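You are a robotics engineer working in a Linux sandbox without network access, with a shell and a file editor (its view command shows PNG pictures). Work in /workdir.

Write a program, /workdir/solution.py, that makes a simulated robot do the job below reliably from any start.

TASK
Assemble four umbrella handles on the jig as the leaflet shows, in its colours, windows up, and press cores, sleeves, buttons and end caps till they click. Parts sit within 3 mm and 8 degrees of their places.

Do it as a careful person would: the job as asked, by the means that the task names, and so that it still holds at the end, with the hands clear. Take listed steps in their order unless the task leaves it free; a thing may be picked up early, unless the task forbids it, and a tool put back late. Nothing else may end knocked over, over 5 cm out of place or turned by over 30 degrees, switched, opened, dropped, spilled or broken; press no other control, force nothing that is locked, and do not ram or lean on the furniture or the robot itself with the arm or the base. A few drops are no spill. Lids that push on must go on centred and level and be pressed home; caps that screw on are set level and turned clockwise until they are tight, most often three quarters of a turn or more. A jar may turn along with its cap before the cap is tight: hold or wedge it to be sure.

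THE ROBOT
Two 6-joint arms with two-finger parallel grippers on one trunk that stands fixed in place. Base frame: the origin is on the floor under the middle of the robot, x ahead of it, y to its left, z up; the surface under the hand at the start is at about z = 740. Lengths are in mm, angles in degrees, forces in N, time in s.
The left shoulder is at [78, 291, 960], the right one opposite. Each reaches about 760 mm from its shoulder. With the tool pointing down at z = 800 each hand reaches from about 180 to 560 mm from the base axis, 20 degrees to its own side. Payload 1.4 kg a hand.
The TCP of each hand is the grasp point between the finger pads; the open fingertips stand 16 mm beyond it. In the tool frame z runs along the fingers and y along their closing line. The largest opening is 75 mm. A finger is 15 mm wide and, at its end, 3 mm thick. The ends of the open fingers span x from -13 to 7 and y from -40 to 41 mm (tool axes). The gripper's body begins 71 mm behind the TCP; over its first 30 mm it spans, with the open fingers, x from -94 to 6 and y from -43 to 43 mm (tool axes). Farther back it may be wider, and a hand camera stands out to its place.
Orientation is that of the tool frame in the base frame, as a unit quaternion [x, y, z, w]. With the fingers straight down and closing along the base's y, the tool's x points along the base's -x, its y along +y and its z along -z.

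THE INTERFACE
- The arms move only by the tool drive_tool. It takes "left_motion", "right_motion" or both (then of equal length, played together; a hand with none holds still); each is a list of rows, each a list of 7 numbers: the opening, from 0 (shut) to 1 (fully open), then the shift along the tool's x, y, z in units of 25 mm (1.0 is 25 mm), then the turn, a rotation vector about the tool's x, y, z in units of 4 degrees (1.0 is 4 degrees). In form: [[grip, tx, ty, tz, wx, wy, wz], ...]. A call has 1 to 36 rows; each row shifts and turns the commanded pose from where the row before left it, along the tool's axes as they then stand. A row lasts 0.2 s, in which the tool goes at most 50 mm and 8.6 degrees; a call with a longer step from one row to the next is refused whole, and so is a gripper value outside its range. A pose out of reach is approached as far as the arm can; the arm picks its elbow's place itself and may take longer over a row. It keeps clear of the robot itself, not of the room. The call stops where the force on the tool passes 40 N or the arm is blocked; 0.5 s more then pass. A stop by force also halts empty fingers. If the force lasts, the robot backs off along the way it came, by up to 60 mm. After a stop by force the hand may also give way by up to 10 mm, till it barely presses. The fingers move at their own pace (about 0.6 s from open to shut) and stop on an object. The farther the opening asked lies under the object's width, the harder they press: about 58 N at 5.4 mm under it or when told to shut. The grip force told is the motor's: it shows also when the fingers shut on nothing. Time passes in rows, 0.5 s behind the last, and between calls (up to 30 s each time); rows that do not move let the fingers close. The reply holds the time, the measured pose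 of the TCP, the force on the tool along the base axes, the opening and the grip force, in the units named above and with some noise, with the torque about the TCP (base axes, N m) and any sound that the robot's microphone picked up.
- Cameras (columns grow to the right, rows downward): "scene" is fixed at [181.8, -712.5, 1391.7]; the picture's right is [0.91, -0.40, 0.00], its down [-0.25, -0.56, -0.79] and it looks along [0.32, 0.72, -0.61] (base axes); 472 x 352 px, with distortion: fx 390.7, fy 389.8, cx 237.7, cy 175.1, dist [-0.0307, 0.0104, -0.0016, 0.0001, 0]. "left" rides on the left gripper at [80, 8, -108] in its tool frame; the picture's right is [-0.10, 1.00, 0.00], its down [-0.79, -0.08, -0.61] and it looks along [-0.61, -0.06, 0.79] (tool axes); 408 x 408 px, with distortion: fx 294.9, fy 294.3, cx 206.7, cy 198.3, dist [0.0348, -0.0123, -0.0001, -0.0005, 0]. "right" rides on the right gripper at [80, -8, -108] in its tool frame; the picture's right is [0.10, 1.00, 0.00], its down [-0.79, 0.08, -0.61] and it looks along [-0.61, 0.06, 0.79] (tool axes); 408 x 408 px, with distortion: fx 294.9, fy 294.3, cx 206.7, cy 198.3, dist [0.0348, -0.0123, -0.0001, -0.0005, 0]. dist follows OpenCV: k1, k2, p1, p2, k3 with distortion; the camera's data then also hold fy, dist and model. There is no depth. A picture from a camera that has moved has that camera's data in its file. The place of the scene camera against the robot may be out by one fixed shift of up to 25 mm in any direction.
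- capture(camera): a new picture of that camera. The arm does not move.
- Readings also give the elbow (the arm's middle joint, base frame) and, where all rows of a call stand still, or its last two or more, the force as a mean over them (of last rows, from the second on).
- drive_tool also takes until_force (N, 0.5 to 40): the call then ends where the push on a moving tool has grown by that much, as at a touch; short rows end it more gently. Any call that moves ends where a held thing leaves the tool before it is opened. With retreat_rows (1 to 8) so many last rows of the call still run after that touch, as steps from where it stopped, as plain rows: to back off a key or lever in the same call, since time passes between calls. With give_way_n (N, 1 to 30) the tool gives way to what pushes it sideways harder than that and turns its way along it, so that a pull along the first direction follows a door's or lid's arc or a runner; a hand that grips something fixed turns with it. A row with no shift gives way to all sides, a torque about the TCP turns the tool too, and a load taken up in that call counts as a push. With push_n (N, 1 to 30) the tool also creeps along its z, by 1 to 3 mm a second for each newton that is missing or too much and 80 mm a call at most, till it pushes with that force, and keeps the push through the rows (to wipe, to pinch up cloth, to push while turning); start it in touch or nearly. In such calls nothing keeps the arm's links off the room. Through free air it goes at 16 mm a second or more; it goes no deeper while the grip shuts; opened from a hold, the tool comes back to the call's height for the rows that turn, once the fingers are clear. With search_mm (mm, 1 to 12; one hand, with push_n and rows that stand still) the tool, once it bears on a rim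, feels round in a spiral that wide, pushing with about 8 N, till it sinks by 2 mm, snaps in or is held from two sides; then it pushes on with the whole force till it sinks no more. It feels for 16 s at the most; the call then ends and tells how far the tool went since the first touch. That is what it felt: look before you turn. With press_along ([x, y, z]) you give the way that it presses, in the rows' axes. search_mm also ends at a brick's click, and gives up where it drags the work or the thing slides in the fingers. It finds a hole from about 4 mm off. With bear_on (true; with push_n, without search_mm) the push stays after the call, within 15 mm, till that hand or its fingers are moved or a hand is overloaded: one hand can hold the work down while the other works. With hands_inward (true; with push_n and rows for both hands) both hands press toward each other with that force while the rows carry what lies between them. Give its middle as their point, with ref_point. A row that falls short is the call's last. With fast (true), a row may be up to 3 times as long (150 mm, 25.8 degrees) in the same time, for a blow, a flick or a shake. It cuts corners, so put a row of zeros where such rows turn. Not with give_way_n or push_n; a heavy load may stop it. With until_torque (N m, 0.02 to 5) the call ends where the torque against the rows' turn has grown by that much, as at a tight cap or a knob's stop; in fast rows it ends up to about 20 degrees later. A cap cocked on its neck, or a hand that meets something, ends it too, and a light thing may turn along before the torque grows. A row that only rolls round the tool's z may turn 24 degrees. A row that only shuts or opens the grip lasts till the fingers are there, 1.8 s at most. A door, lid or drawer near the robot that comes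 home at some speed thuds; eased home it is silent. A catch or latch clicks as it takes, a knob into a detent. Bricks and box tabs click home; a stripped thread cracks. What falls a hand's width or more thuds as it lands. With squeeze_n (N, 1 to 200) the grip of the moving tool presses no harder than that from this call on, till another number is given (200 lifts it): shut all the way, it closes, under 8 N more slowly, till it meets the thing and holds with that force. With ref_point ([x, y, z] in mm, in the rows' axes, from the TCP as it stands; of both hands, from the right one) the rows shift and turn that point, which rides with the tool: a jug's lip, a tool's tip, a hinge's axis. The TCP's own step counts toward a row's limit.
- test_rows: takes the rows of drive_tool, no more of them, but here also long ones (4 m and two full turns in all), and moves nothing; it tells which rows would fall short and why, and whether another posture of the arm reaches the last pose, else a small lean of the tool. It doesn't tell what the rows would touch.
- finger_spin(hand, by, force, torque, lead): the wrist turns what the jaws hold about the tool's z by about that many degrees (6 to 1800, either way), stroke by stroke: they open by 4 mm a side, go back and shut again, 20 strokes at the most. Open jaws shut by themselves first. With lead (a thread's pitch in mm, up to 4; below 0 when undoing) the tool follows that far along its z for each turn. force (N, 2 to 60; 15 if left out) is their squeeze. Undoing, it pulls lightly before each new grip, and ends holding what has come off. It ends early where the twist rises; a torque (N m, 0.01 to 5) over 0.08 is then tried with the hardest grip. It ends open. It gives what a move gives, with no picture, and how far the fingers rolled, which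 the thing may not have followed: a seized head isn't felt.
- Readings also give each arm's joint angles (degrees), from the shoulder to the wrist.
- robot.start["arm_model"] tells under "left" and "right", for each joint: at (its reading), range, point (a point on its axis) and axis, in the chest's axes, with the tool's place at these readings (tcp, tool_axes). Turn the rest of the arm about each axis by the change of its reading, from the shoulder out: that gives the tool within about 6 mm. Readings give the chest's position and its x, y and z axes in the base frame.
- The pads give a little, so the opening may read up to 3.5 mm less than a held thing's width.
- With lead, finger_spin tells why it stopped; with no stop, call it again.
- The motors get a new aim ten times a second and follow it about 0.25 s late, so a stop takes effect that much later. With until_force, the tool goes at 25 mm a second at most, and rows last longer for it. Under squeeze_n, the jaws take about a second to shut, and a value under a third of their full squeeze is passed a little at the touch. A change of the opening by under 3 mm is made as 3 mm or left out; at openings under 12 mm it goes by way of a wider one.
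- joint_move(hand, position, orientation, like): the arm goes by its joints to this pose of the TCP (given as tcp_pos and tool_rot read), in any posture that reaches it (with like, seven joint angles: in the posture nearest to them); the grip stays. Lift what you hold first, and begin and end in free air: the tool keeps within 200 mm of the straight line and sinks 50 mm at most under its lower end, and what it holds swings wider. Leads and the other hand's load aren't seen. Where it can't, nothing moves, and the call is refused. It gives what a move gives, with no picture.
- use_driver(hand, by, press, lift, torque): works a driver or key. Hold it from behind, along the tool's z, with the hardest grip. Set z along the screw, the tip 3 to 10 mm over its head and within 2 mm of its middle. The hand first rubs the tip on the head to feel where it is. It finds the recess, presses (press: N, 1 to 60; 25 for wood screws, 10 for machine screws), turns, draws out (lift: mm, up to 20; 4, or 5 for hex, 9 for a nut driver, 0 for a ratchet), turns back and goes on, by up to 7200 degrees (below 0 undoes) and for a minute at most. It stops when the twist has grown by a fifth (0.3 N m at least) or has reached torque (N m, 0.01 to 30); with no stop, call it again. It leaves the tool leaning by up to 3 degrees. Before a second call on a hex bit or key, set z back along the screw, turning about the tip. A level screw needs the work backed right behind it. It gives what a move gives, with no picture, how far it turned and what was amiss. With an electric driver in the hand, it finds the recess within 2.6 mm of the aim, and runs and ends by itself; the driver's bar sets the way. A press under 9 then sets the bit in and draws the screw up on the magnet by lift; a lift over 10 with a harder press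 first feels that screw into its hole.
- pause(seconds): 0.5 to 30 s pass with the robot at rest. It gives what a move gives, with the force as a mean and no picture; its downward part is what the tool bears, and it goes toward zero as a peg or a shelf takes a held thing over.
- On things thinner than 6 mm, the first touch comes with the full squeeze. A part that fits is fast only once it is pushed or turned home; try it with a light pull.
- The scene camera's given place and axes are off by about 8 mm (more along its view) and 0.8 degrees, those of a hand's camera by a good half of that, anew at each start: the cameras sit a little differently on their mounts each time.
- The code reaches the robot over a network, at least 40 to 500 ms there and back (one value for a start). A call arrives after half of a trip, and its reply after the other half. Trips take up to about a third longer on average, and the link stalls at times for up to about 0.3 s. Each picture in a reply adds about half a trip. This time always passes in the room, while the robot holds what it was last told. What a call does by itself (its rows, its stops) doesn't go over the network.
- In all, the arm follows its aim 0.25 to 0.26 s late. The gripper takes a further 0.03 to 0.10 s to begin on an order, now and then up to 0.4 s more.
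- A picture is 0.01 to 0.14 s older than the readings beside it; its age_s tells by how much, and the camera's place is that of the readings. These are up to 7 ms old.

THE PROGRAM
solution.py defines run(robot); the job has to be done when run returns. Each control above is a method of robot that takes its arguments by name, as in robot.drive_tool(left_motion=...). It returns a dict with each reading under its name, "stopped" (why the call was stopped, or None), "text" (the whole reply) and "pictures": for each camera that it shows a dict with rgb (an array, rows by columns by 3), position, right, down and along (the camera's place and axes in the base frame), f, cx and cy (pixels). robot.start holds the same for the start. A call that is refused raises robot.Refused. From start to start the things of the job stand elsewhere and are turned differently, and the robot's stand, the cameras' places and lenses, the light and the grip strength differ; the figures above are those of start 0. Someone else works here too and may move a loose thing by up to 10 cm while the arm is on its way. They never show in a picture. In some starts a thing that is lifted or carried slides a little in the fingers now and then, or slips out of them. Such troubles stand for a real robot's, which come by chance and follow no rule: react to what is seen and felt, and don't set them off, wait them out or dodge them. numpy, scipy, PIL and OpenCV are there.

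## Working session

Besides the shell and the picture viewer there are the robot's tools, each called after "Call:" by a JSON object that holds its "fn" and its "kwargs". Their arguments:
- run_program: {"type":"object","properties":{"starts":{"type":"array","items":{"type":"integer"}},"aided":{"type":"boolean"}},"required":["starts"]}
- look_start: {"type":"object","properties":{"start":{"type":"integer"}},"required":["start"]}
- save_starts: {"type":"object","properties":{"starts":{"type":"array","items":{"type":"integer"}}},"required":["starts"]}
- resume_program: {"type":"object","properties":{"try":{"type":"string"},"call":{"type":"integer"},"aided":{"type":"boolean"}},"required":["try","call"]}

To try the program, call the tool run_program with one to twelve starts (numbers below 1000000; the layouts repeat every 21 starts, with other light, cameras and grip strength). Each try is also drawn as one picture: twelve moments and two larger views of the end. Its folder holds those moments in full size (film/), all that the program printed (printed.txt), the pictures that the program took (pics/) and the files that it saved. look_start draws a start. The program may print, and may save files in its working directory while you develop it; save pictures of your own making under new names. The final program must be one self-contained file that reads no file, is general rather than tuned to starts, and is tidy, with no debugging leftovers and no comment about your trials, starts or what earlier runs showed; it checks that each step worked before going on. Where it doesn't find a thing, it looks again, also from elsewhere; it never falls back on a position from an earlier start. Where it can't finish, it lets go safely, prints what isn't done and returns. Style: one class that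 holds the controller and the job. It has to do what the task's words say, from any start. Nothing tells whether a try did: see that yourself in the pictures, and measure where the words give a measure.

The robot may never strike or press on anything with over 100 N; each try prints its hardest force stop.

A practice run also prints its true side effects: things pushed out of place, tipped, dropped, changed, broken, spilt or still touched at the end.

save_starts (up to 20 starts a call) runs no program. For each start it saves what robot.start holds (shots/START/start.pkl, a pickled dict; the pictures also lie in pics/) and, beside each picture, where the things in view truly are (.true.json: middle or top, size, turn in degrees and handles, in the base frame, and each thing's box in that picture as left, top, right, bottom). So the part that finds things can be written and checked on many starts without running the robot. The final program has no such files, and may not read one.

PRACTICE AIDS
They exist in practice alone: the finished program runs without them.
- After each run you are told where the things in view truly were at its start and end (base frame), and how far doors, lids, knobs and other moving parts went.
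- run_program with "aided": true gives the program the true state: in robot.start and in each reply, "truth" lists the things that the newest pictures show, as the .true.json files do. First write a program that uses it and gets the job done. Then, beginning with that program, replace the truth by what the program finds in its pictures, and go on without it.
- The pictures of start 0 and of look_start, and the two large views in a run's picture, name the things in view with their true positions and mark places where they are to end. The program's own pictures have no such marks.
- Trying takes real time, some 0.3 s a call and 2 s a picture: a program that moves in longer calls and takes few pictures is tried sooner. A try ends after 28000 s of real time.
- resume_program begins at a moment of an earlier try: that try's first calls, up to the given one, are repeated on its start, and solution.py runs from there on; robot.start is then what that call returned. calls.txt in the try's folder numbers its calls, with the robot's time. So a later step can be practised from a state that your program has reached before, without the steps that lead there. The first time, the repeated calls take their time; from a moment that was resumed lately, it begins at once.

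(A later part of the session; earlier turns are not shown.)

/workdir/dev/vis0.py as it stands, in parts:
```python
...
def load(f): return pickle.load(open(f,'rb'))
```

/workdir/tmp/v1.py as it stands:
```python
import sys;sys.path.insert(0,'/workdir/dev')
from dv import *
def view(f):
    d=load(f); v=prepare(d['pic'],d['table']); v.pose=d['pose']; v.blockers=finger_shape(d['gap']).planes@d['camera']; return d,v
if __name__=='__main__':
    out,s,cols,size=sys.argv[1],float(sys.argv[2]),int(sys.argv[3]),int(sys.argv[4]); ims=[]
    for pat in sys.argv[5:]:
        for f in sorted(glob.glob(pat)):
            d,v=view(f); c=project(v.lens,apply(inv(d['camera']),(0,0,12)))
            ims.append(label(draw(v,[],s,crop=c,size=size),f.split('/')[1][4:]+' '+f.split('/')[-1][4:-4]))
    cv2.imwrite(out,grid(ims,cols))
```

```bash
cd /workdir && cat src/d_job.py
```

```text
# ---------------------------------------------------------------------------------- the robot

HANDS = ('left', 'right')
ROW_UNIT, ROW_GRAIN = np.repeat([[25, 4], [.1, .01]], 3, axis=1)    # of a row's shift in mm and its turn in degrees
STIFFNESS = np.array([80., 80, 80, 10, 10, 10])                     # N m per radian
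FRICTION = np.array([.38, .62, .2, .65, .67, .56])                  # degrees by which a joint trails its command
LEVER_FRICTION = np.array([0, .0011, .0009, .0022, 0, 0])           # more for each mm that the tool stands out from it
BEND_FRICTION = np.array([0, .008, .0045, 0, 0, 0])                 # and for each degree that it is bent
IMBALANCE = {'left': (-.03, -.1, -.22, 0, .01, .08), 'right': (0, -.4, .02, -.02, .1, .11)}   # its lag when at ease
EASE = np.array([.13, .22, .18, .29, .29, .27])                     # so much less lag is left after a small step
KICK = np.array([.1, .4, .3, .5, .5, .5])                           # the brief extra lead that frees a joint
FLEX = np.array([.3, .1, .07, .08, .15, .13])                       # the share of a lag that the motors don't read
FLEX_RANGE = np.array([[-.46, -1.54, -1.32, -.94, -.66, -.6], [.46, 1.43, .72, .72, .77, .66]])   # the lags that it holds for
SLACK = np.array([.14, .07, .1, .15, .15, .15])                     # what no calibration foretells, in degrees
SLACK_TRAVEL = np.array([.8, 8, 8, 8, 4, 4])                        # the travel that renews it
SCATTER = np.array([.08, .16, .2, .15, .1, .1])                    # by how much a small step misses
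MOST_LAG = 27.5                                                     # beyond this the arm counts as blocked
MOST_FORCE = 42.
FEELING = .1                                                        # the pace of a move that may end in a touch
SAFE_HEIGHT = 826.
PARKED = 260, 25, 950
TABLE_SIDE = 603.                                                   # how far to the left of the jig the table ends, at the room's wall
TRUNK_EDGE = np.array([161., 834])                                  # x and z of the upper front edge of the robot's stand
OFFSET, PLAY, BASE, TOOL = (slice(6 * i, 6 * i + 6) for i in range(4))
JIG = slice(48, 54)
USUAL_ERRORS = np.r_[0, .3, .3, 0, 0, 0, np.zeros(6), 2.8, 0, -.7, 0, -.53, 0, 0, 0, -2, 0, -.1, 0]
JIG_GUESS = shift(500, 70, PEG_HEIGHT)
PLATE = plain([block(-74, 0, -160, 160, -42, -33.8)])
SWEEP = ((260, -35, 930, -12, -45), (230, -28, 930, -12, 0), (230, 15, 930, -12, 0), (230, 45, 930, -12, 0), (370, 33, 940, 0, 0),
         (470, 26, 950, 18, 0), (470, 4, 950, 18, 0), (370, 8, 940, 0, 0), (370, -22, 940, 0, 0), (470, -18, 950, 18, 0),
         (435, -20, 885, 0, 90), (330, 0, 930, 0, 0), (300, 25, 930, 0, -45))
ASIDES = np.array(list(product(np.arange(-4, 4.1, .25), repeat=2)))
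OUTLOOKS = [turn('z', yaw) @ turn('y', -pitch) @ DOWN @ turn('z', roll)
            for yaw in range(-90, 91, 15) for pitch in range(-25, 46, 10) for roll in range(-90, 91, 45)]
CELLS = np.stack(np.meshgrid(np.arange(170, 725, 3.), np.arange(-560, 740, 3.), [TABLE + 5], indexing='ij'), -1)[:, :, 0]


def base_of(hand):
    return shift(60, 300 if hand == 'left' else -300, 920)


def around(hand, radius, bearing, height, pitch=0., roll=0.):
    """A tool pose by its distance from the arm's base, its bearing toward the arm's own side and its lean outward."""
    pose = shift(60, -300, height) @ turn('z', -bearing) @ shift(radius) @ turn('y', -pitch) @ DOWN @ turn('z', -roll)
    return pose * MIRROR[hand]


def flex(lag):
    return (FLEX - .04) * np.clip(lag, *FLEX_RANGE) + .04 * lag


def sag(joints):
    """How far the weight of the arm bends its shoulder and wrist beyond what the motors read."""
    return np.sin(np.radians(np.cumsum(joints * (0, 1, 1, 1, 0, 0), -1))) * (0, .48, 0, .75, 0, 0)


class Assembler:
    """The controller of both arms, and the job."""

    def __init__(self, robot):
        self.robot, self.clicks, self.sweeps, self.chance = robot, 0, 0, np.random.default_rng(0)
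        self.blanks, self.failures = [], []
        self.errors, self.doubt = self.first_guess()
        self.sightings = []
        self.work, self.kinds, self.things, self.fixtures, self.arms = jig_shape(), part_kinds(), [], [], {}
        for index, hand in enumerate(HANDS):
            self.arms[hand] = Record(span=slice(24 * index, 24 * index + 24), opening=75., drag=np.zeros((2, 6)),
                                     table=np.float32([5.14, .08, .21]), held=None, grip=None, adrift=True, owed=np.eye(4))
        self.read(robot.start)
        for hand, arm in self.arms.items():
            arm.command = arm.anchor = arm.joints
            arm.mount = inv(forward(hand, arm.joints)[0]) @ self.camera_reading(robot.start['pictures'][hand])
            arm.camera = arm.mount

    # ------------------------------------------------------------------------------ where the hands truly are

    @staticmethod
    def first_guess():
        """The errors of both arms and of the jig's place, and their covariance; an arm's turn the tool more than they shift it."""
        sizes = np.r_[.45, .25, .55, 2.8, 1.5, 2.4, SLACK, 1, 1, 1.8, .18, .25, .01, .4, .25, 1.5, .12, .12, .3]
        doubts = []
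        for hand in HANDS:
            pose, jacobian = forward(hand, np.array([0., 35, 86, 59, 90, 0]))
            mix = np.eye(24)
            mix[12:15, OFFSET] = -pose[:3, :3] @ jacobian[:3]
            doubts.append(mix @ np.diag(sizes ** 2) @ mix.T)
        return np.r_[USUAL_ERRORS, USUAL_ERRORS, np.zeros(6)], block_diag(*doubts, spread([50, 80, .5], [.05, .05, 8]))

    def tool(self, hand, sensitivity=False):
        """The tool's true pose, as far as it is known; also its twist for each of the arm's errors, if asked."""
        arm = self.arms[hand]
        errors = self.errors[arm.span]
        links = arm.joints + errors[OFFSET] + errors[PLAY] * self.kept(hand) + sag(arm.joints) - flex(arm.command - arm.joints)
        pose, jacobian = forward(hand, links)
        pose = base_of(hand) @ twist(errors[BASE]) @ inv(base_of(hand)) @ pose @ twist(errors[TOOL])
        if sensitivity:
            return pose, np.c_[jacobian, jacobian, adjoint(inv(pose) @ base_of(hand)), np.eye(6)]
        return pose

    def angles(self, hand, poses):
        """The angles that the motors would read, but for their flex, at true tool poses; and the room to the limits."""
        errors = self.errors[self.arms[hand].span]
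        base = base_of(hand) @ twist(errors[BASE]) @ inv(base_of(hand))
        links, room = inverse(hand, inv(base) @ poses @ inv(twist(errors[TOOL])))
        return links - errors[OFFSET] - errors[PLAY] * self.kept(hand) - sag(links), room

    @property
    def jig(self):
        return JIG_GUESS @ twist(self.errors[JIG])

    def kept(self, hand):
        """The share of each joint's play that is still as it was at the hand's last picture."""
        arm = self.arms[hand]
        return np.exp(-np.maximum(np.abs(arm.joints - arm.anchor) - .08, 0) / SLACK_TRAVEL)

    def note_joints(self, hand, joints):
        """Brings what is known of an arm's play up to the joint angles of a picture."""
        arm, keep = self.arms[hand], np.ones(len(self.errors))
        arm.joints = joints
        keep[arm.span][PLAY] = self.kept(hand)
        fresh = np.zeros(len(self.errors))
        fresh[arm.span][PLAY] = SLACK ** 2
        self.errors *= keep
        self.doubt = self.doubt * np.outer(keep, keep) + np.diag(fresh * (1 - keep ** 2))
        arm.anchor = joints

    def listen(self, reply):
        self.clicks += 'snap' in str(reply.get('heard'))
        return reply

    def read(self, reply):
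        self.reply = self.listen(reply)
        for hand, arm in self.arms.items():
            joints = np.delete(reply[hand + '_joint angles'], 2)
            pose, jacobian = forward(hand, joints)
            miss = apply(inv(pose), reply[hand + '_tcp_pos'])
            arm.joints = joints + jacobian[:3].T @ np.linalg.solve(jacobian[:3] @ jacobian[:3].T + 2 * np.eye(3), miss)
            arm.gap = reply[hand + '_finger_gap']
        return reply

    # ------------------------------------------------------------------------------ looking

    @staticmethod
    def camera_reading(picture):
        axes = np.c_[picture['right'], picture['down'], picture['along']]
        return frame(Rotation.from_matrix(axes).as_matrix(), picture['position'])

    def look(self, hand):
        """A new picture from a hand's camera, with what is needed to place it later."""
        arm = self.arms[hand]
        picture = self.listen(self.robot.capture(camera=hand))['pictures'][hand]
        self.note_joints(hand, inverse(hand, self.camera_reading(picture) @ inv(arm.mount))[0])
        view = prepare(picture, arm.table)
        view.hand, view.joints, view.command, view.gap = hand, arm.joints, arm.command, arm.gap
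        self.place_view(view)
        return view

    def place_view(self, view):
        arm = self.arms[view.hand]
        now = arm.joints, arm.command
        arm.joints, arm.command = view.joints, view.command
        tool, view.sensitivity = self.tool(view.hand, True)
        arm.joints, arm.command = now
        view.pose = tool @ arm.camera
        fingers = combine([(inv(arm.camera), finger_shape(view.gap))])
        view.blockers, view.free = fingers.planes, ~cover(view, fingers.solids, 3)

    def calibrate_camera(self, hand, views):
        """Finds where the camera sits on its hand from the fingers in its pictures."""
        arm, fingers = self.arms[hand], finger_shape(views[0].gap)
        nominal = inv(arm.mount)
        doubt = adjoint(arm.mount) @ spread([3, 3, 5.5], .35) @ adjoint(arm.mount).T
        views = [sharpen(prepare(view.lens, arm.table)) for view in views]
        pose = max((fit(view, fingers, nominal, doubt * 3, reach=24, start=shift(z=depth) @ nominal)
                    for view in views[:3] for depth in (-9, -3, 3, 9)), key=lambda result: result.support).pose
        for _ in range(2):
            results = [fit(view, fingers, pose, spread(3, 1), widths=(1.4, 1)) for view in views]
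            information = sum(result.information for result in results) * 4 / len(views)
            pull = sum(result.information @ untwist(inv(pose) @ result.pose) for result in results) * 4 / len(views)
            pose = pose @ twist(np.linalg.solve(information + inv(doubt), pull + inv(doubt) @ untwist(inv(pose) @ nominal)))
        arm.camera = inv(pose)

    def balance_colours(self, hand, views):
        """Takes the commonest pale yellow on the table's plane for the table's tone in this camera."""
        grid, tones = np.array(list(product(range(230, 640, 12), range(-450, 560, 12), [TABLE]))), []
        for view in views:
            points = apply(inv(view.pose), grid)
            pixels = project(view.lens, points)
            seen = (points[:, 2] > 50) & (pixels > 0).all(1) & (pixels < view.rgb.shape[0]).all(1)
            tones.append(sample(view.tone, pixels[None])[0][seen])
        tones = np.vstack(tones)
        tones = tones[(tones[:, 0] > -.4) & (norm(tones[:, 1:], axis=1) < .15)]
        middle = np.median(tones, axis=0)
        for _ in range(4):
            middle = np.median(tones[norm(tones[:, 1:] - middle[1:], axis=1) < .05], axis=0)
        self.arms[hand].table += middle
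        for view in views:
            vars(view).update(vars(prepare(view.lens, self.arms[hand].table)))
            self.place_view(view)

    def find_jig(self, view):
        """Looks for the jig by the coloured labels on its wall; tells whether it was found."""
        self.note_joints(view.hand, view.joints)
        self.place_view(view)
        pose, slopes = self.expect_jig(view)
        doubt = slopes @ self.doubt @ slopes.T + spread(.5, .2)
        marks = []
        for y, colour, area in zip(PEGS, ('red', 'blue', 'pink', 'teal'), (60, 200, 200, 200)):
            for blob in blobs(view, patches(view, colour)[0], PEG_HEIGHT + 14, .3 * area, 2 * area):
                if np.abs(blob.place - apply(self.jig, (0, y, 0))).max() < 170:
                    marks.append(((9.2, y, 14), blob.pixel, blob.place))
        pairs = [(a, b) for a, b in product(marks, marks)
                 if a[0][1] > b[0][1] and norm((a[2] - b[2]) / (a[0][1] - b[0][1]) - (0, 1, 0)) < .4]
        best, sharp = None, sharpen(view)
        for group in sorted(pairs, key=lambda pair: pair[1][0][1] - pair[0][0][1])[:8] + [(mark,) for mark in marks[:6]]:
            points, pixels = (np.array([mark[i] for mark in group]) for i in (0, 1))
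            for roll in (0, -4, 4):
                start = pin(view, pose @ turn('x', roll), doubt, points, pixels)
                result = fit(sharp, self.work, pose, 2 * doubt, reach=5, widths=(5, 4, 3, 2, 1.4, 1, 1), start=start)
                if result.support > 80 and (best is None or result.quality > best.quality):
                    best = result
            if best and best.quality > .72:
                break
        self.last = best
        if best is None or best.quality < .58:
            return False
        self.learn(view, best)
        return True

    def expect_jig(self, view):
        """Where the jig should be in a view, and how that depends on the errors."""
        pose = inv(view.pose) @ self.jig
        slopes = np.zeros((6, len(self.errors)))
        slopes[:, self.arms[view.hand].span] = -adjoint(inv(self.arms[view.hand].camera @ pose)) @ view.sensitivity
        slopes[:, JIG] = np.eye(6)
        return pose, slopes

    def learn(self, view, result):
        """Corrects the arm's errors and the jig's place by a fit of the jig; a surprise is put down to the joints' play."""
        noise = inv(result.information + 1e-4 * np.eye(6)) + spread(.1, .03)
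        if self.sightings is not None:
            self.sightings.append((view, result.pose, noise))
            self.solve_errors()
        else:
            pose, slopes = self.expect_jig(view)
            miss, play = untwist(inv(pose) @ result.pose), np.zeros(len(self.errors))
            play[self.arms[view.hand].span][PLAY] = SLACK ** 2
            self.doubt += np.diag(play) * np.clip(miss @ inv(slopes @ self.doubt @ slopes.T + noise) @ miss / 12 - 1, 0, 4)
            gain = self.doubt @ slopes.T @ inv(slopes @ self.doubt @ slopes.T + noise)
            self.errors = self.errors + gain @ miss
            self.doubt = self.doubt - gain @ slopes @ self.doubt
            self.doubt = (self.doubt + self.doubt.T) / 2
        self.place_view(view)

    def solve_errors(self):
        """Works the errors out anew from all the sightings of the jig so far, with little weight on odd ones."""
        usual, doubt = self.first_guess()
        for stage in range(5):
            information = inv(doubt)
            pull = information @ (usual - self.errors)
            for view, seen, noise in self.sightings:
                self.place_view(view)
                pose, slopes = self.expect_jig(view)
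                miss, play = untwist(inv(pose) @ seen), slopes[:, self.arms[view.hand].span][:, PLAY]
                weight = inv(noise + play @ np.diag(SLACK ** 2) @ play.T)
                weight /= 1 + (stage > 1) * miss @ weight @ miss / 24
                play[:] = 0
                information = information + slopes.T @ weight @ slopes
                pull = pull + slopes.T @ weight @ miss
            self.doubt = inv(information)
            self.errors = self.errors + self.doubt @ pull

    def sight_jig(self, view, blockers=None):
        """Measures the jig in a view and learns from it; tells whether that worked."""
        pose, slopes = self.expect_jig(view)
        doubt = slopes @ self.doubt @ slopes.T * 3 + spread(.3, .1)
        edges = visible(view, pose, self.work, blockers)[0]
        if len(edges) < 60:
            return False
        jacobian = outline(view, pose, edges)[2]
        reach = min(40., 1.5 * np.sqrt(np.percentile(np.einsum('ij,jk,ik->i', jacobian, doubt, jacobian), 80)))
        result = fit(sharpen(view), self.work, pose, doubt, blockers, reach, (5, 4, 3, 2, 1.4, 1) if reach > 12 else (2.5, 2, 1.4, 1))
        self.last = result
        if result.quality < (.55 if reach > 12 else .4):
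            return False
        self.learn(view, result)
        return True

    # ------------------------------------------------------------------------------ motors

    def rows(self, hand, commands):
        """The rows of drive_tool that take an arm's command through (joint angles, pace) pairs.

        The robot rounds each row, so the next one makes up for what is then still owed.
        """
        arm, rows = self.arms[hand], []
        for goal, pace in commands:
            for count in range(1, 200):
                poses = [forward(hand, q)[0] for q in np.linspace(arm.command, goal, count + 1)]
                steps = np.array([untwist(inv(a) @ b) for a, b in zip(poses, poses[1:])])
                if norm((steps / ROW_UNIT).reshape(-1, 3), axis=1).max() < 1.95 * pace:
                    break
            for step in steps:
                wanted = arm.owed @ twist(step)
                rounded = np.round(untwist(wanted) / ROW_GRAIN) * ROW_GRAIN
                arm.owed = inv(twist(rounded)) @ wanted
                rows.append([arm.opening / 75, *(rounded / ROW_UNIT).tolist()])
            arm.command = np.array(goal)
        return rows

    def drive(self, commands, rest=0, **options):
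        """Plays joint commands, given for each hand that moves; tells why it stopped, if it did."""
        rows = {hand: self.rows(hand, goals) for hand, goals in commands.items()}
        count = max(map(len, rows.values())) + rest
        for hand in rows:
            rows[hand] += [[self.arms[hand].opening / 75] + [0.] * 6] * (count - len(rows[hand]))
        for first in range(0, count, 36):
            motions = {hand + '_motion': rows[hand][first:first + 36] for hand in rows}
            reply = self.read(self.robot.drive_tool(**motions, **options))
            if reply['stopped'] or 'out of reach' in reply['text']:
                return self.note_stop(reply)
        return None

    def note_stop(self, reply):
        """A stop leaves both arms commanded to about where they are; gives its reason."""
        for arm in self.arms.values():
            arm.command, arm.adrift = arm.joints.copy(), True
        return reply['stopped'] or 'out of reach'

    def take_command(self, hand, joints):
        """Goes to joint angles in free air, which also makes them the known command."""
        arm, pose = self.arms[hand], forward(hand, joints)[0]
        quaternion = Rotation.from_matrix(pose[:3, :3]).as_quat()
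        reply = self.read(self.robot.joint_move(hand=hand, position=pose[:3, 3].tolist(), orientation=quaternion.tolist()))
        arm.command, arm.adrift = np.array(joints), False
        if reply['stopped']:
            self.note_stop(reply)
```

```bash
cd /workdir && cat src/e_move.py src/f_find.py
```

```text
    def links(self, hand):
        arm = self.arms[hand]
        return arm.joints - flex(arm.command - arm.joints)

    def strain(self, hand, joints, force):
        """How far the commands have to lead the joints for the tool to push with a force (base axes), or with each of some."""
        pose, jacobian = forward(hand, joints + self.errors[self.arms[hand].span][OFFSET])
        return np.degrees(np.degrees(force @ pose[:3, :3] @ jacobian[:3]) / 1000 / STIFFNESS)

    def friction(self, hand, way=0.):
        """How far the joints trail their commands while they turn one way (1) or the other (-1), or are at ease (0)."""
        arm = self.arms[hand]
        pose, jacobian = forward(hand, arm.joints)
        levers = -np.degrees(pose[2, :3] @ jacobian[:3])
        size = FRICTION + LEVER_FRICTION * levers + BEND_FRICTION * arm.joints + arm.drag[1]
        return IMBALANCE[hand] + arm.drag[0] + way * size

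    def note_lag(self, hand, way, excess):
        """Learns from the joints that have just turned and trailed by so much more than foreseen."""
        arm, excess = self.arms[hand], np.clip(excess, -.5, .5) * way
        arm.drag = np.clip(arm.drag + [.22 * excess * way, .1 * excess], [[-.6], [-.3]], [[.6], [.3]])

    def steer(self, hand, goals, pace=1., **options):
        """Takes the links through joint angles: each command leads by the friction of the way its joint goes."""
        now, commands, way = self.links(hand), [], np.zeros(6)
        low, easy, high = self.friction(hand, np.array([[-1], [0], [1]]))
        lead = np.clip(self.arms[hand].command - now, low, high)
        for goal in goals:
            way = np.sign(goal - now) * (np.abs(goal - now) > .04)
            lag = easy + way * (high - easy) * (1 if pace < .5 else .6)
            fresh = np.where(way, lag + flex(lag), lead)
            if pace < .5 and np.abs(fresh - lead).max() > .4:
                commands.append((now + .85 * fresh + .15 * lead, 1.))
            now, lead = np.where(way, goal, now), fresh
            commands.append((now + lead, pace))
        if self.drive({hand: commands}, 1, **options):
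            raise RuntimeError('the arm met something on its way')
        if FEELING < pace < .5:
            self.note_lag(hand, way, now - self.links(hand))

    def step(self, hand, steps):
        """Turns some links by a little."""
        arm, start, way = self.arms[hand], self.links(hand), np.sign(steps)
        lag = self.friction(hand, way) - way * EASE
        lag += .18 * np.clip(start + steps + flex(lag) - arm.joints, -1, 1)
        lag = np.where(way, lag, np.clip(arm.command - arm.joints, *self.friction(hand, np.array([[-.55], [.55]]))))
        command = start + steps + flex(lag) + lag
        if self.drive({hand: [(command + way * KICK, 1.), (command, 1.)]}):
            raise RuntimeError('the arm met something on its way')
        self.note_lag(hand, way, start + steps - self.links(hand))

    def route(self, hand, poses, step=12.):
        """The joint angles along straight lines from where the tool is through these poses."""
        points = [self.tool(hand)]
        for goal in poses:
            start = points[-1]
            way = untwist(inv(start) @ goal)
            count = int(max(norm(way[:3]), 3 * norm(way[3:])) / step + .99)
            points += [start @ twist(way * (i + 1) / count) for i in range(count)]
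        goals, room = self.angles(hand, np.array(points[1:] or points))
        if room.min() < -8:
            raise RuntimeError('a pose is out of reach')
        return goals

    def move(self, hand, poses, pace=1., **options):
        """Moves the tool along straight lines."""
        self.steer(hand, self.route(hand, poses, 45 * pace), pace, **options)

    def lowest(self, hand, pose):
        arm = self.arms[hand]
        points = [hand_points(arm.gap)] + ([apply(arm.grip, solid) for solid in arm.held.kind.shape.solids] if arm.held else [])
        return apply(pose, np.vstack(points))[:, 2].min()

    def above(self, hand, pose):
        """The pose raised over everything on the table, and drawn in as far as the arm's reach asks."""
        pose = shift(z=max(0, SAFE_HEIGHT - self.lowest(hand, pose))) @ pose
        inward = unit((base_of(hand) - pose)[:3, 3] * (1, 1, 0))
        poses = np.array([shift(*inward * length) @ pose for length in range(0, 61, 5)])
        return poses[np.argmax(np.minimum(self.angles(hand, poses)[1], 0))]

    def travel(self, hand, goal):
        """Goes to a pose over the top of everything on the table, and well round the shoulder."""
        up, over = self.above(hand, self.tool(hand)), self.above(hand, goal)
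        radials = [(pose @ (0, 0, -108, 1) - base_of(hand)[:, 3])[:3] * (1, 1, 0) for pose in (up, over)]
        first, last = (shift(*unit(radial) * max(0, 205 - norm(radial))) @ pose for radial, pose in zip(radials, (up, over)))
        poses, ends = [up, first], self.angles(hand, np.array([first, last]))[0]
        self.arms[hand].drag[0] /= 2
        if self.arms[hand].adrift:
            self.move(hand, poses, .5)
            poses = []
            with suppress(self.robot.Refused):
                self.take_command(hand, ends[0])
        count = int(np.abs(ends[1] - ends[0]).max() / 7) + 1
        for part in np.arange(1, count) / count:
            pose = first @ inv(forward(hand, ends[0])[0]) @ forward(hand, ends[0] + part * (ends[1] - ends[0]))[0]
            pose[2, 3] += max(up[2, 3] + part * (over[2, 3] - up[2, 3]) - pose[2, 3], SAFE_HEIGHT - self.lowest(hand, pose))
            poses.append(pose)
        self.move(hand, poses + [last, over, goal])

    def lift_clear(self, hand):
        """Raises a hand over everything on the table; if the robot's body is in its way, outward or else by its joints."""
        pose = self.above(hand, self.tool(hand))
        for goal in (pose, shift(*25 * unit((pose - base_of(hand))[:3, 3] * (1, 1, 0)) + (0, 0, 10)) @ pose):
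            with suppress(RuntimeError):
                return self.move(hand, [goal], .4)
        return self.take_command(hand, inverse(hand, around(hand, *PARKED))[0])

    def park(self, hand):
        if norm((self.tool(hand) - around(hand, *PARKED))[:3, 3]) > 40:
            self.travel(hand, around(hand, *PARKED))

    def make_room(self, hand):
        self.park(HANDS[hand == 'left'])

    def settle(self, hand, goal, tolerance, point=np.eye(4), tries=6):
        """Brings a frame that rides with the tool to a goal, moving only the joints that help, unless it is held up; gives the miss."""
        arm, tolerance = self.arms[hand], np.array(tolerance, float)
        for attempt in range(tries + 1):
            miss = untwist(inv(self.tool(hand) @ point) @ goal) / tolerance
            if norm(miss) < 1 or attempt == tries or norm((miss * tolerance)[:3]) > 16:
                return norm(miss)
            jacobian = adjoint(inv(point)) @ forward(hand, arm.joints)[1] / tolerance[:, None]
            options = []
            for chosen in np.array(list(product((0, 1), repeat=6))[1:]):
                slopes = jacobian * chosen
                steps = np.linalg.solve(slopes.T @ slopes + .05 * np.eye(6), slopes.T @ miss) * chosen
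                options.append((norm(miss - slopes @ steps) ** 2 + .4 * norm(slopes * SCATTER) ** 2, steps))
            self.step(hand, min(options, key=lambda option: option[0])[1])

    def strongest(self, hand, joints, axes, slant):
        """The greatest push along the first of three axes, if it may slant by so much to spare the wrist."""
        angles = np.radians(np.arange(0, 360, 15))
        ways = np.c_[np.ones(len(angles)), slant * np.sin(angles), slant * np.cos(angles)] @ axes
        forces = ways * MOST_LAG / np.abs(self.strain(hand, joints, ways)).max(1, keepdims=True)
        force = forces[np.argmax(forces @ axes[0])]
        return force * min(1, MOST_FORCE / norm(force))

    def neutral(self, hand):
        """The command that holds the arm where it is, with no push."""
        return self.links(hand) + self.friction(hand)

    def nudge(self, hand, axes, along, across):
        """Pushes lightly along the first of three axes while a side force goes round, so that an edge slips in."""
        joints = self.arms[hand].joints
        pose, jacobian = forward(hand, joints)
        steps = np.linalg.solve(jacobian, np.r_[axes[0] @ pose[:3, :3], 0, 0, 0])
        command = self.links(hand) + self.friction(hand, np.clip(steps / .05, -.8, .8) * (STIFFNESS > 50))
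        forces = [(along, across * np.sin(a), across * np.cos(a)) for a in np.radians(np.arange(0, 361, 45))] + [(along, 0, 0)]
        self.drive({hand: [(command + self.strain(hand, joints, force @ axes), .5) for force in forces]})

    def press(self, hand, axes):
        """Pushes ever harder along the first of three axes till the part clicks; tells whether it did.

        At the wrist's limit the push slants, and the big joints are rocked to free them of their friction.
        """
        joints, start, command, clicks = self.arms[hand].joints, self.tool(hand), self.neutral(hand), self.clicks
        straight, *slanted = (self.strongest(hand, joints, axes, slant) for slant in (0, .15, .3, .45))
        rocks = np.vstack([np.zeros(6), np.kron(np.eye(6)[:3], [[1], [-1]]) * FRICTION * 2, np.zeros(6)])
        steps = [(straight * size / norm(straight), rocks[:1]) for size in np.r_[4, np.arange(10, norm(straight) - 1, 4)]]
        for force, leads in steps + [(force, rocks) for force in [straight] + slanted]:
            stop = self.drive({hand: [(command + self.strain(hand, joints, force) + lead, .6) for lead in leads]})
            self.force = axes @ force
            if stop or self.clicks > clicks or norm(self.tool(hand)[:3, 3] - start[:3, 3]) > 16:
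                break
        self.drive({hand: [(self.neutral(hand), 1.)]})
        return self.clicks > clicks

    def set_fingers(self, hand, opening, **options):
        self.arms[hand].opening = opening
        self.drive({hand: []}, 1, **options)
        return self.arms[hand].gap

    # ------------------------------------------------------------------------------ finding things

    def loose(self, kind=None, colour=None):
        return [thing for thing in self.things
                if thing.slot is None and kind in (None, thing.kind.name) and colour in (None, thing.colour)]

    def forget(self, things):
        self.things = [thing for thing in self.things if not any(thing is other for other in things)]

    def wanted(self, kind, colour):
        """How many parts of a kind and colour are neither on the jig nor known to lie anywhere."""
        return kind.colours.count(colour) - sum(thing.kind is kind and thing.colour == colour for thing in self.things)

    def surroundings(self, skip=None):
        """Everything known to stand on the table, but one thing."""
        return combine([(thing.pose, thing.kind.shape) for thing in self.loose() if thing is not skip]
                       + [(fixture.pose, fixture.shape) for fixture in self.fixtures] + [(self.jig, self.work)])

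    def sweep(self):
        """Pictures of the whole table from both hands, each time from other places."""
        views, (swing, twirl) = [], ((0, 0), (-4, -25), (-2, 20))[self.sweeps % 3]
        self.sweeps += 1
        for hand, arm in self.arms.items():
            arm.opening = 75.
            self.park(hand)
        for station in np.add(SWEEP, (0, swing, 0, 0, twirl)):
            self.drive({hand: [(inverse(hand, around(hand, *station))[0], 1.)] for hand in HANDS}, 1)
            views += [self.look(hand) for hand in HANDS]
        return views

    def viewpoints(self, place, count, hands=HANDS, skip=None):
        """A hand, and tool poses from which its camera sees a place from near by and from different sides."""
        scene, options = self.surroundings(skip), []
        poses = np.array([shift(*place) @ rotation @ shift(10 + .1 * back, 0, -105 - back) for rotation in OUTLOOKS for back in (0, 30)])
        poses = poses[apply(poses, hand_points(75))[..., 2].min(1) > SAFE_HEIGHT - 8]
        for hand in hands:
            lines = (poses @ self.arms[hand].camera)[:, :3, 3] - place
            costs = self.awkwardness(hand, poses) / 2 + ((np.degrees(np.arccos(unit(lines)[:, 2])) - 30) / 20) ** 2
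            costs += norm(lines, axis=1) / 40 + self.chance.uniform(0, .6, len(poses))
            for depth in (0, 6):
                costs += 5 * hidden(lines, scene.planes @ shift(*place + (0, 0, 3 - depth)), -.5)
            chosen, total = [], 0
            for _ in range(count):
                best = np.argmin(costs)
                chosen, total = chosen + [poses[best]] * int(np.isfinite(costs[best])), total + costs[best]
                costs += 8 * np.exp(-(norm(unit(lines) - unit(lines[best]), axis=1) / .4) ** 2)
            options.append((total, hand, chosen))
        return min(options, key=lambda option: option[0])[1:]

    def look_at(self, place, count=1, hands=HANDS, skip=None):
        hand, poses = self.viewpoints(place, count, hands, skip)
        self.make_room(hand)
        self.arms[hand].opening, views = 75., []
        for pose in poses:
            self.travel(hand, pose)
            views.append(self.look(hand))
            if self.sightings is None:
                self.sight_jig(views[-1], self.blockers(views[-1]))
        return views

    def calibrate(self, views):
        """Calibrates cameras and arms on the fingers and the jig; gives the further views that it took."""
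        more = []
        for hand, side in zip(HANDS, (1, -1)):
            own = [view for view in views if view.hand == hand]
            self.calibrate_camera(hand, own[:7])
            self.balance_colours(hand, own)
            sights = 0
            for x, y in ((-15, 60), (-15, -20), (-60, 20), (50, 60), (-15, 130), (-100, 60)):
                for view in self.look_at(apply(self.jig, (x, side * y, 0)), 2, [hand]) if sights < 4 else []:
                    sights += self.sight_jig(view) if sights else self.find_jig(view)
                    more.append(view)
            if not sights and not any(self.find_jig(view) for view in own[::-1]):
                raise RuntimeError('the jig is not to be seen')
        return more

    def survey(self):
        """Finds all the parts that are not yet on the jig."""
        views = self.sweep()
        if self.sightings is not None:
            views += self.calibrate(views)
        for x, y in ((45, 110), (45, 0), (45, -110), (-25, -80), (-25, 80)):
            for view in self.look_at(apply(self.jig, (x, y, -32))):
                if self.sightings is not None:
                    self.sight_jig(view)
                views.append(view)
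        for view in views if self.sightings is not None else []:
            self.place_view(view)
        self.sightings = None
        self.take_stock(views)

    def take_stock(self, views):
        self.forget(self.loose())
        self.map_table(views)
        for kind in sorted(self.kinds.values(), key=lambda kind: -kind.area[1] - 1000 * kind.round):
            for colour in dict.fromkeys(kind.colours):
                self.things += self.spot(views, kind, colour, self.wanted(kind, colour))

    def agreement(self, thing, views):
        """How well the edges in some views agree with a thing, and the pose at which they do."""
        pose, doubt, qualities = thing.pose, upright_doubt(thing.pose, (3, 3, 1.5), (2, 2, 5)), []
        for view in views:
            blockers = self.surroundings().planes @ shift(z=2.5) @ view.pose
            result = measure(sharpen(view, *thing.kind.contrast), thing.kind, pose, doubt, blockers=blockers, reach=8)
            pose, qualities = result.place, qualities + [result.quality]
        return np.mean(qualities), pose

    def inspect(self, thing):
        """Looks closely at where a thing should be; tells whether it lies there or near by, and forgets it if not."""
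        for _ in range(3):
            place = thing.pose[:3, 3]
            views = self.look_at(place, 2, skip=thing)
            self.forget([thing])
            for fixture in self.fixtures:
                if views and len(fixture.shape.edges) and (np.abs(apply(inv(fixture.pose), place)) < (65, 145, 30)).all():
                    fixture.pose = (self.find_tray(views[:1], fixture.pose) or fixture).pose
            finds = self.spot(views, thing.kind, thing.colour, 1, place)
            if views and thing.score > .6:
                quality, pose = self.agreement(thing, views)
                if quality > max([.6] + [self.agreement(found, views)[0] + .01 for found in finds]):
                    finds = [Record(pose=pose, score=thing.score)]
            for found in finds:
                symmetries = [np.eye(4)] if thing.kind.round else thing.kind.grasps.symmetries
                pose = max((found.pose @ symmetry for symmetry in symmetries), key=lambda pose: np.trace(inv(thing.pose) @ pose))
                confirmed = thing.score > .42 and norm(untwist(inv(thing.pose) @ pose)) < 25
                if thing.kind.name in ('core', 'sleeve'):
                    on_holder = pose[2, 3] > TABLE + thing.kind.rests[0][2, 3] + 5
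                    pose = find_roll(thing.kind.shape, pose, views, 0 if confirmed or on_holder else 170)
                if pose[2, :3] @ thing.pose[2, :3] < .7:
                    thing.sides = None
                thing.pose, thing.score, thing.doubt = pose, found.score, upright_doubt(pose, (3, 3, 1.7), (2, 2, 4))
                if found.score > (.42 if confirmed else .55):
                    self.things.append(thing)
                    return True
        self.blanks.append(thing)
        return False

    def map_table(self, views):
        """Works out where the table is bare, and where the holders and the leaflet stand."""
        votes = {name: np.zeros(CELLS.shape[:2]) for name in ('seen', 'table', 'wood', 'white')}
        for view in views:
            pixels, seen = in_sight(view, CELLS)
            tones = sample(view.tone, pixels)
            for name in votes:
                votes[name] += seen if name == 'seen' else seen & painted(tones, name)
        bare = (votes['table'] > .35 * votes['seen']) & (CELLS[..., 1] < self.jig[1, 3] + TABLE_SIDE)
        self.bare = cv2.morphologyEx(np.uint8(bare), cv2.MORPH_OPEN, np.ones((5, 5)))
        self.top = cv2.convexHull(np.float32(CELLS[self.bare > 0, :2]))
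        wood = (votes['wood'] > .5 * votes['seen']) & (votes['seen'] > 1)
        behind = (apply(inv(self.jig), CELLS)[..., 0] > 50) & (votes['table'] < 1) & (votes['white'] > .5 * votes['seen'])
        self.wood, self.fixtures, trays = CELLS[wood], [], []
        for mask, rise in ((wood, (0, 0, 10)), (behind, (100, 0, 280))):
            count, labels = cv2.connectedComponents(cv2.morphologyEx(np.uint8(mask), cv2.MORPH_OPEN, np.ones((3, 3))))
            for cells in (CELLS[labels == label, :2] for label in range(1, count)):
                if len(cells) > 120:
                    centre, size, angle = cv2.minAreaRect(np.float32(cells))
                    pose = shift(*centre, TABLE + 10) @ turn('z', angle + 90 * (size[0] > size[1]))
                    foot = np.insert(cv2.convexHull(np.float32(cells))[:, 0], 2, TABLE, axis=1)
                    foot = foot if len(foot) < 9 else np.insert(cv2.boxPoints((centre, size, angle)), 2, TABLE, axis=1)
                    trays.append(abs(min(size) - 86) < 9 and self.find_tray(views, pose))
                    self.fixtures.append(Record(pose=np.eye(4), shape=plain([np.vstack([foot, foot + rise])])))
        if any(trays):
            best = np.argmax([tray.quality if tray else 0 for tray in trays])
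            self.fixtures[best] = trays[best]

    @staticmethod
    def find_tray(views, guess):
        """The holder with two rails if it stands near a pose, else None."""
        model, doubt = tray_shape(), spread([4, 4, 2], [.5, .5, 2])
        near = sorted(views, key=lambda view: np.abs(apply(inv(view.pose), guess[:3, 3]) - (0, -40, 200)) @ (1, 1, .5))[:2]
        fits = [(fit(sharpen(view), model, inv(view.pose) @ guess @ turn('z', flip), doubt, reach=12, widths=(4, 3, 2, 1.4, 1)), view)
                for view in near for flip in (0, 180)]
        result, view = max(fits, key=lambda pair: pair[0].quality * pair[0].support ** .2)
        return Record(pose=view.pose @ result.pose, shape=model, quality=result.quality) if result.quality > .6 else None

    def floor(self, kind, place):
        """The height of what a part would lie on at a place; a round part hides most of its holder."""
        if kind.round:
            return TABLE + 10 * (np.sum(norm((self.wood - place)[:, :2], axis=1) < 55) > 40)
        heights = TABLE + np.arange(0, 26.)
        ground = combine([(fixture.pose, fixture.shape) for fixture in self.fixtures] + [(self.jig, PLATE)])
        return heights[distance(np.c_[np.tile(place[:2], (len(heights), 1)), heights - .5], ground) <= 0].max()

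    def candidates(self, views, masks, kind, near):
        """Groups of patches that may show one part of a kind, each with how many more views show it than don't; the best first."""
        scene, level, groups = self.surroundings(), apply(kind.rests[0], kind.middle)[2], []
        if kind.name == 'core':
            masks = [morph(mask, cv2.MORPH_CLOSE, 5) for mask in masks]

        def exposed(view, place):
            points = apply(inv(view.pose), [place + (0, 0, 4)])
            return in_sight(view, place)[1] and not hidden(points, scene.planes @ view.pose, -1)[0]

        def votes(group):
            place = group[0].place
            return len(group) - sum(exposed(view, place) and not cv2.getRectSubPix(np.uint8(mask), (21, 21), in_sight(view, place)[0]).any()
                                    for view, mask in zip(views, masks))

        found = [blob for view, mask in zip(views, masks) for blob in blobs(view, mask, TABLE + 5 + level, *kind.area)
                 if kind.name != 'button' or blob.vague < .3]
        for blob in sorted(found, key=lambda blob: blob.range):
            blob.floor = self.floor(kind, blob.place)
            blob.place = on_level(blob.view, blob.pixel, blob.floor + level)[0]
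            inside = cv2.pointPolygonTest(self.top, tuple(blob.place[:2]), True) > 4 and blob.floor < TABLE + 25
            if inside and (near is None or norm(blob.place - near) < 130) and exposed(blob.view, blob.place):
                group = next((group for group in groups if norm(group[0].place - blob.place) < 9 + np.sqrt(kind.area[1]) / 4), None)
                if group is None:
                    groups.append([blob])
                elif all(other.view is not blob.view for other in group):
                    group.append(blob)
        return sorted((pair for pair in zip(map(votes, groups), groups) if pair[0] > 0), key=lambda pair: -pair[0])

    def spot(self, views, kind, colour, count, near=None):
        """Up to so many parts of a kind and colour that these views show, the likeliest first."""
        things, chosen = [], []
        for masks in zip(*[patches(view, colour) for view in views] * (count > 0)):
            for vote, group in self.candidates(views, masks, kind, near)[:2 * count + 5]:
                score, pose = identify(kind, group[:3], group[0].floor, kind.rests + kind.leaning * int(group[0].floor > TABLE + 9))
                score += .025 * min(vote - 3, 2) - (0 if near is None else min(norm((pose[:3, 3] - near)[:2]) / 200, .2))
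                score -= .15 * sum(near is None and blank.kind is kind and norm((blank.pose - pose)[:3, 3]) < 15 for blank in self.blanks)
                if colour == 'white':
                    score -= .25 * (norm(apply(self.jig, SCREWS) - pose[:3, 3], axis=1).min() < 11)
                if kind.name == 'button':
                    score -= .15 * group[0].cut + (colour == 'black') * np.clip(2 * (min(blob.light for blob in group) + .95), 0, .4)
                things.append(Record(kind=kind, colour=colour, pose=pose, slot=None, sides=None, moves=0, score=score,
                                     doubt=upright_doubt(pose, (3, 3, 1.7), (2, 2, 4))))
            chosen = []
            for thing in sorted(things, key=lambda thing: -thing.score):
                gaps = [norm((thing.pose - other.pose)[:3, 3]) for other in chosen + self.loose(kind.name)]
                if thing.score > .3 and min(gaps, default=np.inf) > .6 * np.sqrt(kind.area[1]):
                    chosen.append(thing)
            if sum(thing.score > .78 for thing in chosen) >= count:
                break
        return chosen[:count]
```

```bash
cd /workdir && cat dev/dv.py | head -80; cat tmp/j8.py | head -50; ls shots | head -30
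```

```text
import os; os.environ["OPENBLAS_NUM_THREADS"]="1"
import sys,pickle,glob,inspect,time
from prog import *
cv2.setNumThreads(1)
np.set_printoptions(precision=2,suppress=True,linewidth=200)
def load(f): return pickle.load(open(f,'rb'))
def campose(p): return frame(Rotation.from_matrix(np.c_[p['right'],p['down'],p['along']]).as_matrix(),p['position'])
NOM={'right':twist([80.37,-8.28,-107.76,-30.58,-27.75,81.13]),'left':twist([78.79,7.66,-107.94,-28.45,-31.37,91.8])}
def draw(v,items,s=2,gamma=True,crop=None,size=None):
    im=v.lens['rgb'][:,:,::-1]
    if gamma: im=(255*(im/255.)**.6).astype(np.uint8)
    im=cv2.resize(np.ascontiguousarray(im),None,fx=s,fy=s,interpolation=cv2.INTER_CUBIC)
    for it in items:
        T,m=it[:2]; col=it[2] if len(it)>2 else (0,255,0)
        e=visible(v,T,m,it[3] if len(it)>3 else None)[0]
        for u in project(v.lens,apply(T,e[:,:3])): cv2.circle(im,tuple(np.round(((u+.5)*s-.5)*16).astype(int)),11,col,-1,cv2.LINE_AA,4)
    if size:
        c=project(v.lens,items[0][0][:3,3]) if crop is None else np.array(crop)
        im=cv2.getRectSubPix(im,(size,size),tuple(map(float,c*s)))
    return np.ascontiguousarray(im[::-1,::-1])
def grid(ims,cols):
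    H=max(i.shape[0] for i in ims);W=max(i.shape[1] for i in ims);o=np.zeros((H*((len(ims)+cols-1)//cols),W*cols,3),np.uint8)
    for k,i in enumerate(ims): o[k//cols*H:k//cols*H+i.shape[0],k%cols*W:k%cols*W+i.shape[1]]=i
    return o
def label(im,t): cv2.putText(im,t,(3,13),0,.45,(0,0,0),3); cv2.putText(im,t,(3,13),0,.45,(0,255,255),1); return im
def shapefit(items,build,fixed=(),widths=(2,1.5,1,1,1),sd=1.,par=None):
    """items: dict(v,T,T0,cov,[blk]); optimises poses T and the keyword parameters of build"""
    p0={k:v.default for k,v in inspect.signature(build).parameters.items()}; p0.update(par or {}); par=dict(p0); names=[k for k in par if k not in fixed]; N=len(names)
    for w in widths:
        m=build(**par); ms=[build(**{**par,k:par[k]+1e-3}) for k in names]
        H=np.eye(N)/sd**2; g=np.array([p0[k]-par[k] for k in names])/sd**2; back=[]; allr=[]
        for d in items:
            v,T=d['v'],d['T']; e,ix=visible(v,T,m,d.get('blk'))
            if len(e)<8: continue
            u,n,Jp=outline(v,T,e); r,q=match(v,u,n,w); Js=[]
            for m2 in ms:
                if len(m2.edges)!=len(m.edges): Js.append(0*r); continue
                de=(m2.edges-m.edges)[ix]/1e-3; dirn=(e[:,:3]-m.edges[ix,:3])/np.where(e[:,6:7]==0,1,e[:,6:7])
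                Js.append((Jp[:,:3]*(de[:,:3]+dirn*de[:,6:7])).sum(1))
            Js=np.stack(Js,1); ww=e[:,7]*q/(1+(2*r/w)**2)/(.7*w)**2; I=inv(d['cov'])
            A=Jp.T@(Jp*ww[:,None])+I; B=Jp.T@(Js*ww[:,None]); b=Jp.T@(ww*r)+I@untwist(inv(T)@d['T0'])
            H+=Js.T@(Js*ww[:,None])-B.T@inv(A)@B; g+=Js.T@(ww*r)-B.T@inv(A)@b; back.append((d,A,B,b)); allr.append(np.c_[ix,r,q])
            d['Q']=e[:,7]@(q*np.exp(-.5*(r/.8)**2))/e[:,7].sum()
        s=np.linalg.solve(H,g)
        for k,x in zip(names,s): par[k]+=x
        for d,A,B,b in back: d['T']=d['T']@twist(np.linalg.solve(A,b-B@s))
    print(', '.join('%s=%.2f'%(k,par[k]) for k in par)); print('  sd',np.sqrt(np.diag(inv(H)))); print('  Q',np.percentile([d.get('Q',0) for d in items],[0,10,50,90]))
    return par,np.vstack(allr)
import json
def looks(run,s):
    L=[]
    with open(glob.glob(f'/workdir/runs/{run}_start{s}')[0]+'/looks.pkl','rb') as f:
        while True:
            try: L.append(pickle.load(f)); L[-1]['dir']=f'/workdir/runs/{run}_start{s}'
            except EOFError: break
    P=sorted([f[:-4] for f in glob.glob(L[0]['dir']+'/pics/*.png') if '/000_' not in f],key=lambda f:int(f.split('/')[-1].split('_')[0])); N=sorted({d['n'] for d in L}); P=P[len(P)-len(N):]
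    M=dict(zip(N,P))
    for d in L: d['file']=M[d['n']]
    return L
def lview(d):
    b=d['file']; assert b.endswith(d['h']); p=json.load(open(b+'.json')); p['rgb']=cv2.imread(b+'.png')[:,:,::-1].copy()
    v=prepare(p,d['table']); v.pose=d['pose']; v.hand=d['h']; v.gap=d['gap']; v.joints=d['q']; v.command=d['c']; v.n=d['n']
    F=combine([(inv(d['camera']),finger_shape(d['gap']))]); v.blockers,v.free=F.planes,~cover(v,F.solids,3); return v
def state(run,s,n):
    A=Assembler.__new__(Assembler); vars(A).update(load(f'/workdir/runs/{run}_start{s}/state_{n:04d}.pkl')); K=part_kinds()
    for k in K: vars(A.kinds[k]).update(vars(K[k]))
    return A
from v1 import *
for s,n,c in ((46,753,'red'),(46,777,'red'),(51,993,'white'),(51,1015,'white'),(51,1042,'white'),(51,1065,'white'),(51,738,'white'),(60,1162,'white'),(60,118,'yellow'),(60,81,'yellow')):
    A=state('027',s,n); th=A.loose('button',c)[0]; slot=BUTTONS.index(c); A.failures=[]
    if th.moves: th.pose=settled(th.kind,th.pose)
    o=[]
    for i in range(5):
        t=time.time(); p=A.plan(th,th.kind.fitting,A.seat(th.kind,slot)[None])
        if p and p.cost<4 and not A.in_the_way(th.pose[:3,3]): o.append('direct %.1f'%p.cost); break
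        q,T,E=A.plan_stopover(th,slot)
        if q is None: o.append('NONE'); break
        P=T@q.grasp; k=np.argmin(A.awkwardness(q.hand,P)+E); new=T[k]
        o.append('t%.0f %s c%.1f tool%s -> t%.0f (%.0fs)'%(np.degrees(np.arccos(th.pose[2,2])),q.hand[0],q.cost,np.round(untwist(q.start@q.grasp@DOWN)[3:]),np.degrees(np.arccos(new[2,2])),time.time()-t)); th.pose=settled(th.kind,new)
    print(s,n,th.sides,' | '.join(o),flush=True)
0
1
10
1003
11
110
12
123456
13
132
14
15
16
17
18
19
2
2004
21
22
23
24
25
3
30005
4
400006
42
43
44
```

```bash
cd /workdir && ls shots/10 shots/10/pics; cat > tmp/l1.py <<'E'
from v1 import *
import json
seen={}
for d in sorted(glob.glob('shots/*'),key=lambda d:int(d.split('/')[1])):
    s=int(d.split('/')[1]); L=s%21
    for f in glob.glob(d+'/**/*.true.json',recursive=True):
        j=json.load(open(f)); j=j if isinstance(j,list) else j.get('things',j)
        for t in j:
            seen.setdefault(L,{}).setdefault(t['name'],set()).add(tuple(np.round(t.get('middle',t.get('top',[0,0,0])))))
print(json.load(open(f))[0] if isinstance(json.load(open(f)),list) else list(json.load(open(f))))
for L in sorted(seen):
    jig=[p for n in seen[L] if 'jig' in n for p in seen[L][n]]
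    if not jig: continue
    jig=np.array(jig[0]); o=[]
    for n in seen[L]:
        if 'catch' in n or 'button' in n:
            done=[]
            for p in seen[L][n]:
                r=min(np.hypot(p[0]-60,abs(p[1])-300),999)
                if any(norm(np.subtract(p,q))<8 for q in done): continue
                done.append(p)
                if p[0]>jig[0]+20 or r>520: o.append('%s(%d %d %d)r%d'%(n[-6:-3],*p,r))
    print(L,jig,' '.join(o))
E
python tmp/l1.py
```

```text
shots/10:
pics
start.pkl

shots/10/pics:
000_left.json
000_left.png
000_left.true.json
000_right.json
000_right.png
000_right.true.json
000_scene.json
000_scene.png
000_scene.true.json
['time_s', 'things']
```

```bash
cd /workdir && python -c "
import json
j=json.load(open('shots/10/pics/000_scene.true.json'))
for t in j['things'][:30]: print(t)
" | cut -c1-220 | head -8; grep -h "jig" shots/10/pics/*.true.json | head -3 | cut -c1-300
```

```text
{'name': 'beige catch', 'centre': [274.0, -112.0, 753.0], 'size': [17.0, 23.0, 26.0], 'yaw': -23.0, 'tilt': 0, 'foot_top_z': [740.0, 766.0], 'box': [187, 214, 196, 227]}
{'name': 'beige catch', 'centre': [359.0, 10.0, 753.0], 'size': [17.0, 23.0, 26.0], 'yaw': -170.0, 'tilt': 0, 'foot_top_z': [740.0, 766.0], 'box': [223, 188, 230, 200]}
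{'name': 'beige catch', 'centre': [269.0, -12.0, 753.0], 'size': [17.0, 23.0, 26.0], 'yaw': -131.0, 'tilt': 0, 'foot_top_z': [740.0, 766.0], 'box': [187, 192, 195, 205]}
{'name': 'sprung core', 'centre': [359.0, -147.0, 767.0], 'size': [34.0, 34.0, 54.0], 'yaw': -180.0, 'tilt': 90, 'foot_top_z': [750.0, 784.0], 'box': [218, 214, 243, 230]}
{'name': 'sprung core', 'centre': [359.0, -209.0, 767.0], 'size': [34.0, 34.0, 54.0], 'yaw': 180.0, 'tilt': 90, 'foot_top_z': [750.0, 784.0], 'box': [219, 229, 246, 246]}
{'name': 'sprung core', 'centre': [359.0, -271.0, 767.0], 'size': [34.0, 34.0, 54.0], 'yaw': -180.0, 'tilt': 90, 'foot_top_z': [750.0, 784.0], 'box': [220, 246, 248, 266]}
{'name': 'sprung core', 'centre': [359.0, -333.0, 767.0], 'size': [34.0, 34.0, 54.0], 'yaw': -180.0, 'tilt': 90, 'foot_top_z': [750.0, 784.0], 'box': [220, 267, 252, 288]}
{'name': 'black grip sleeve', 'centre': [307.0, 282.0, 770.0], 'size': [40.0, 39.0, 84.0], 'yaw': 179.0, 'tilt': 90, 'foot_top_z': [750.0, 790.0], 'box': [192, 143, 220, 153]}
```

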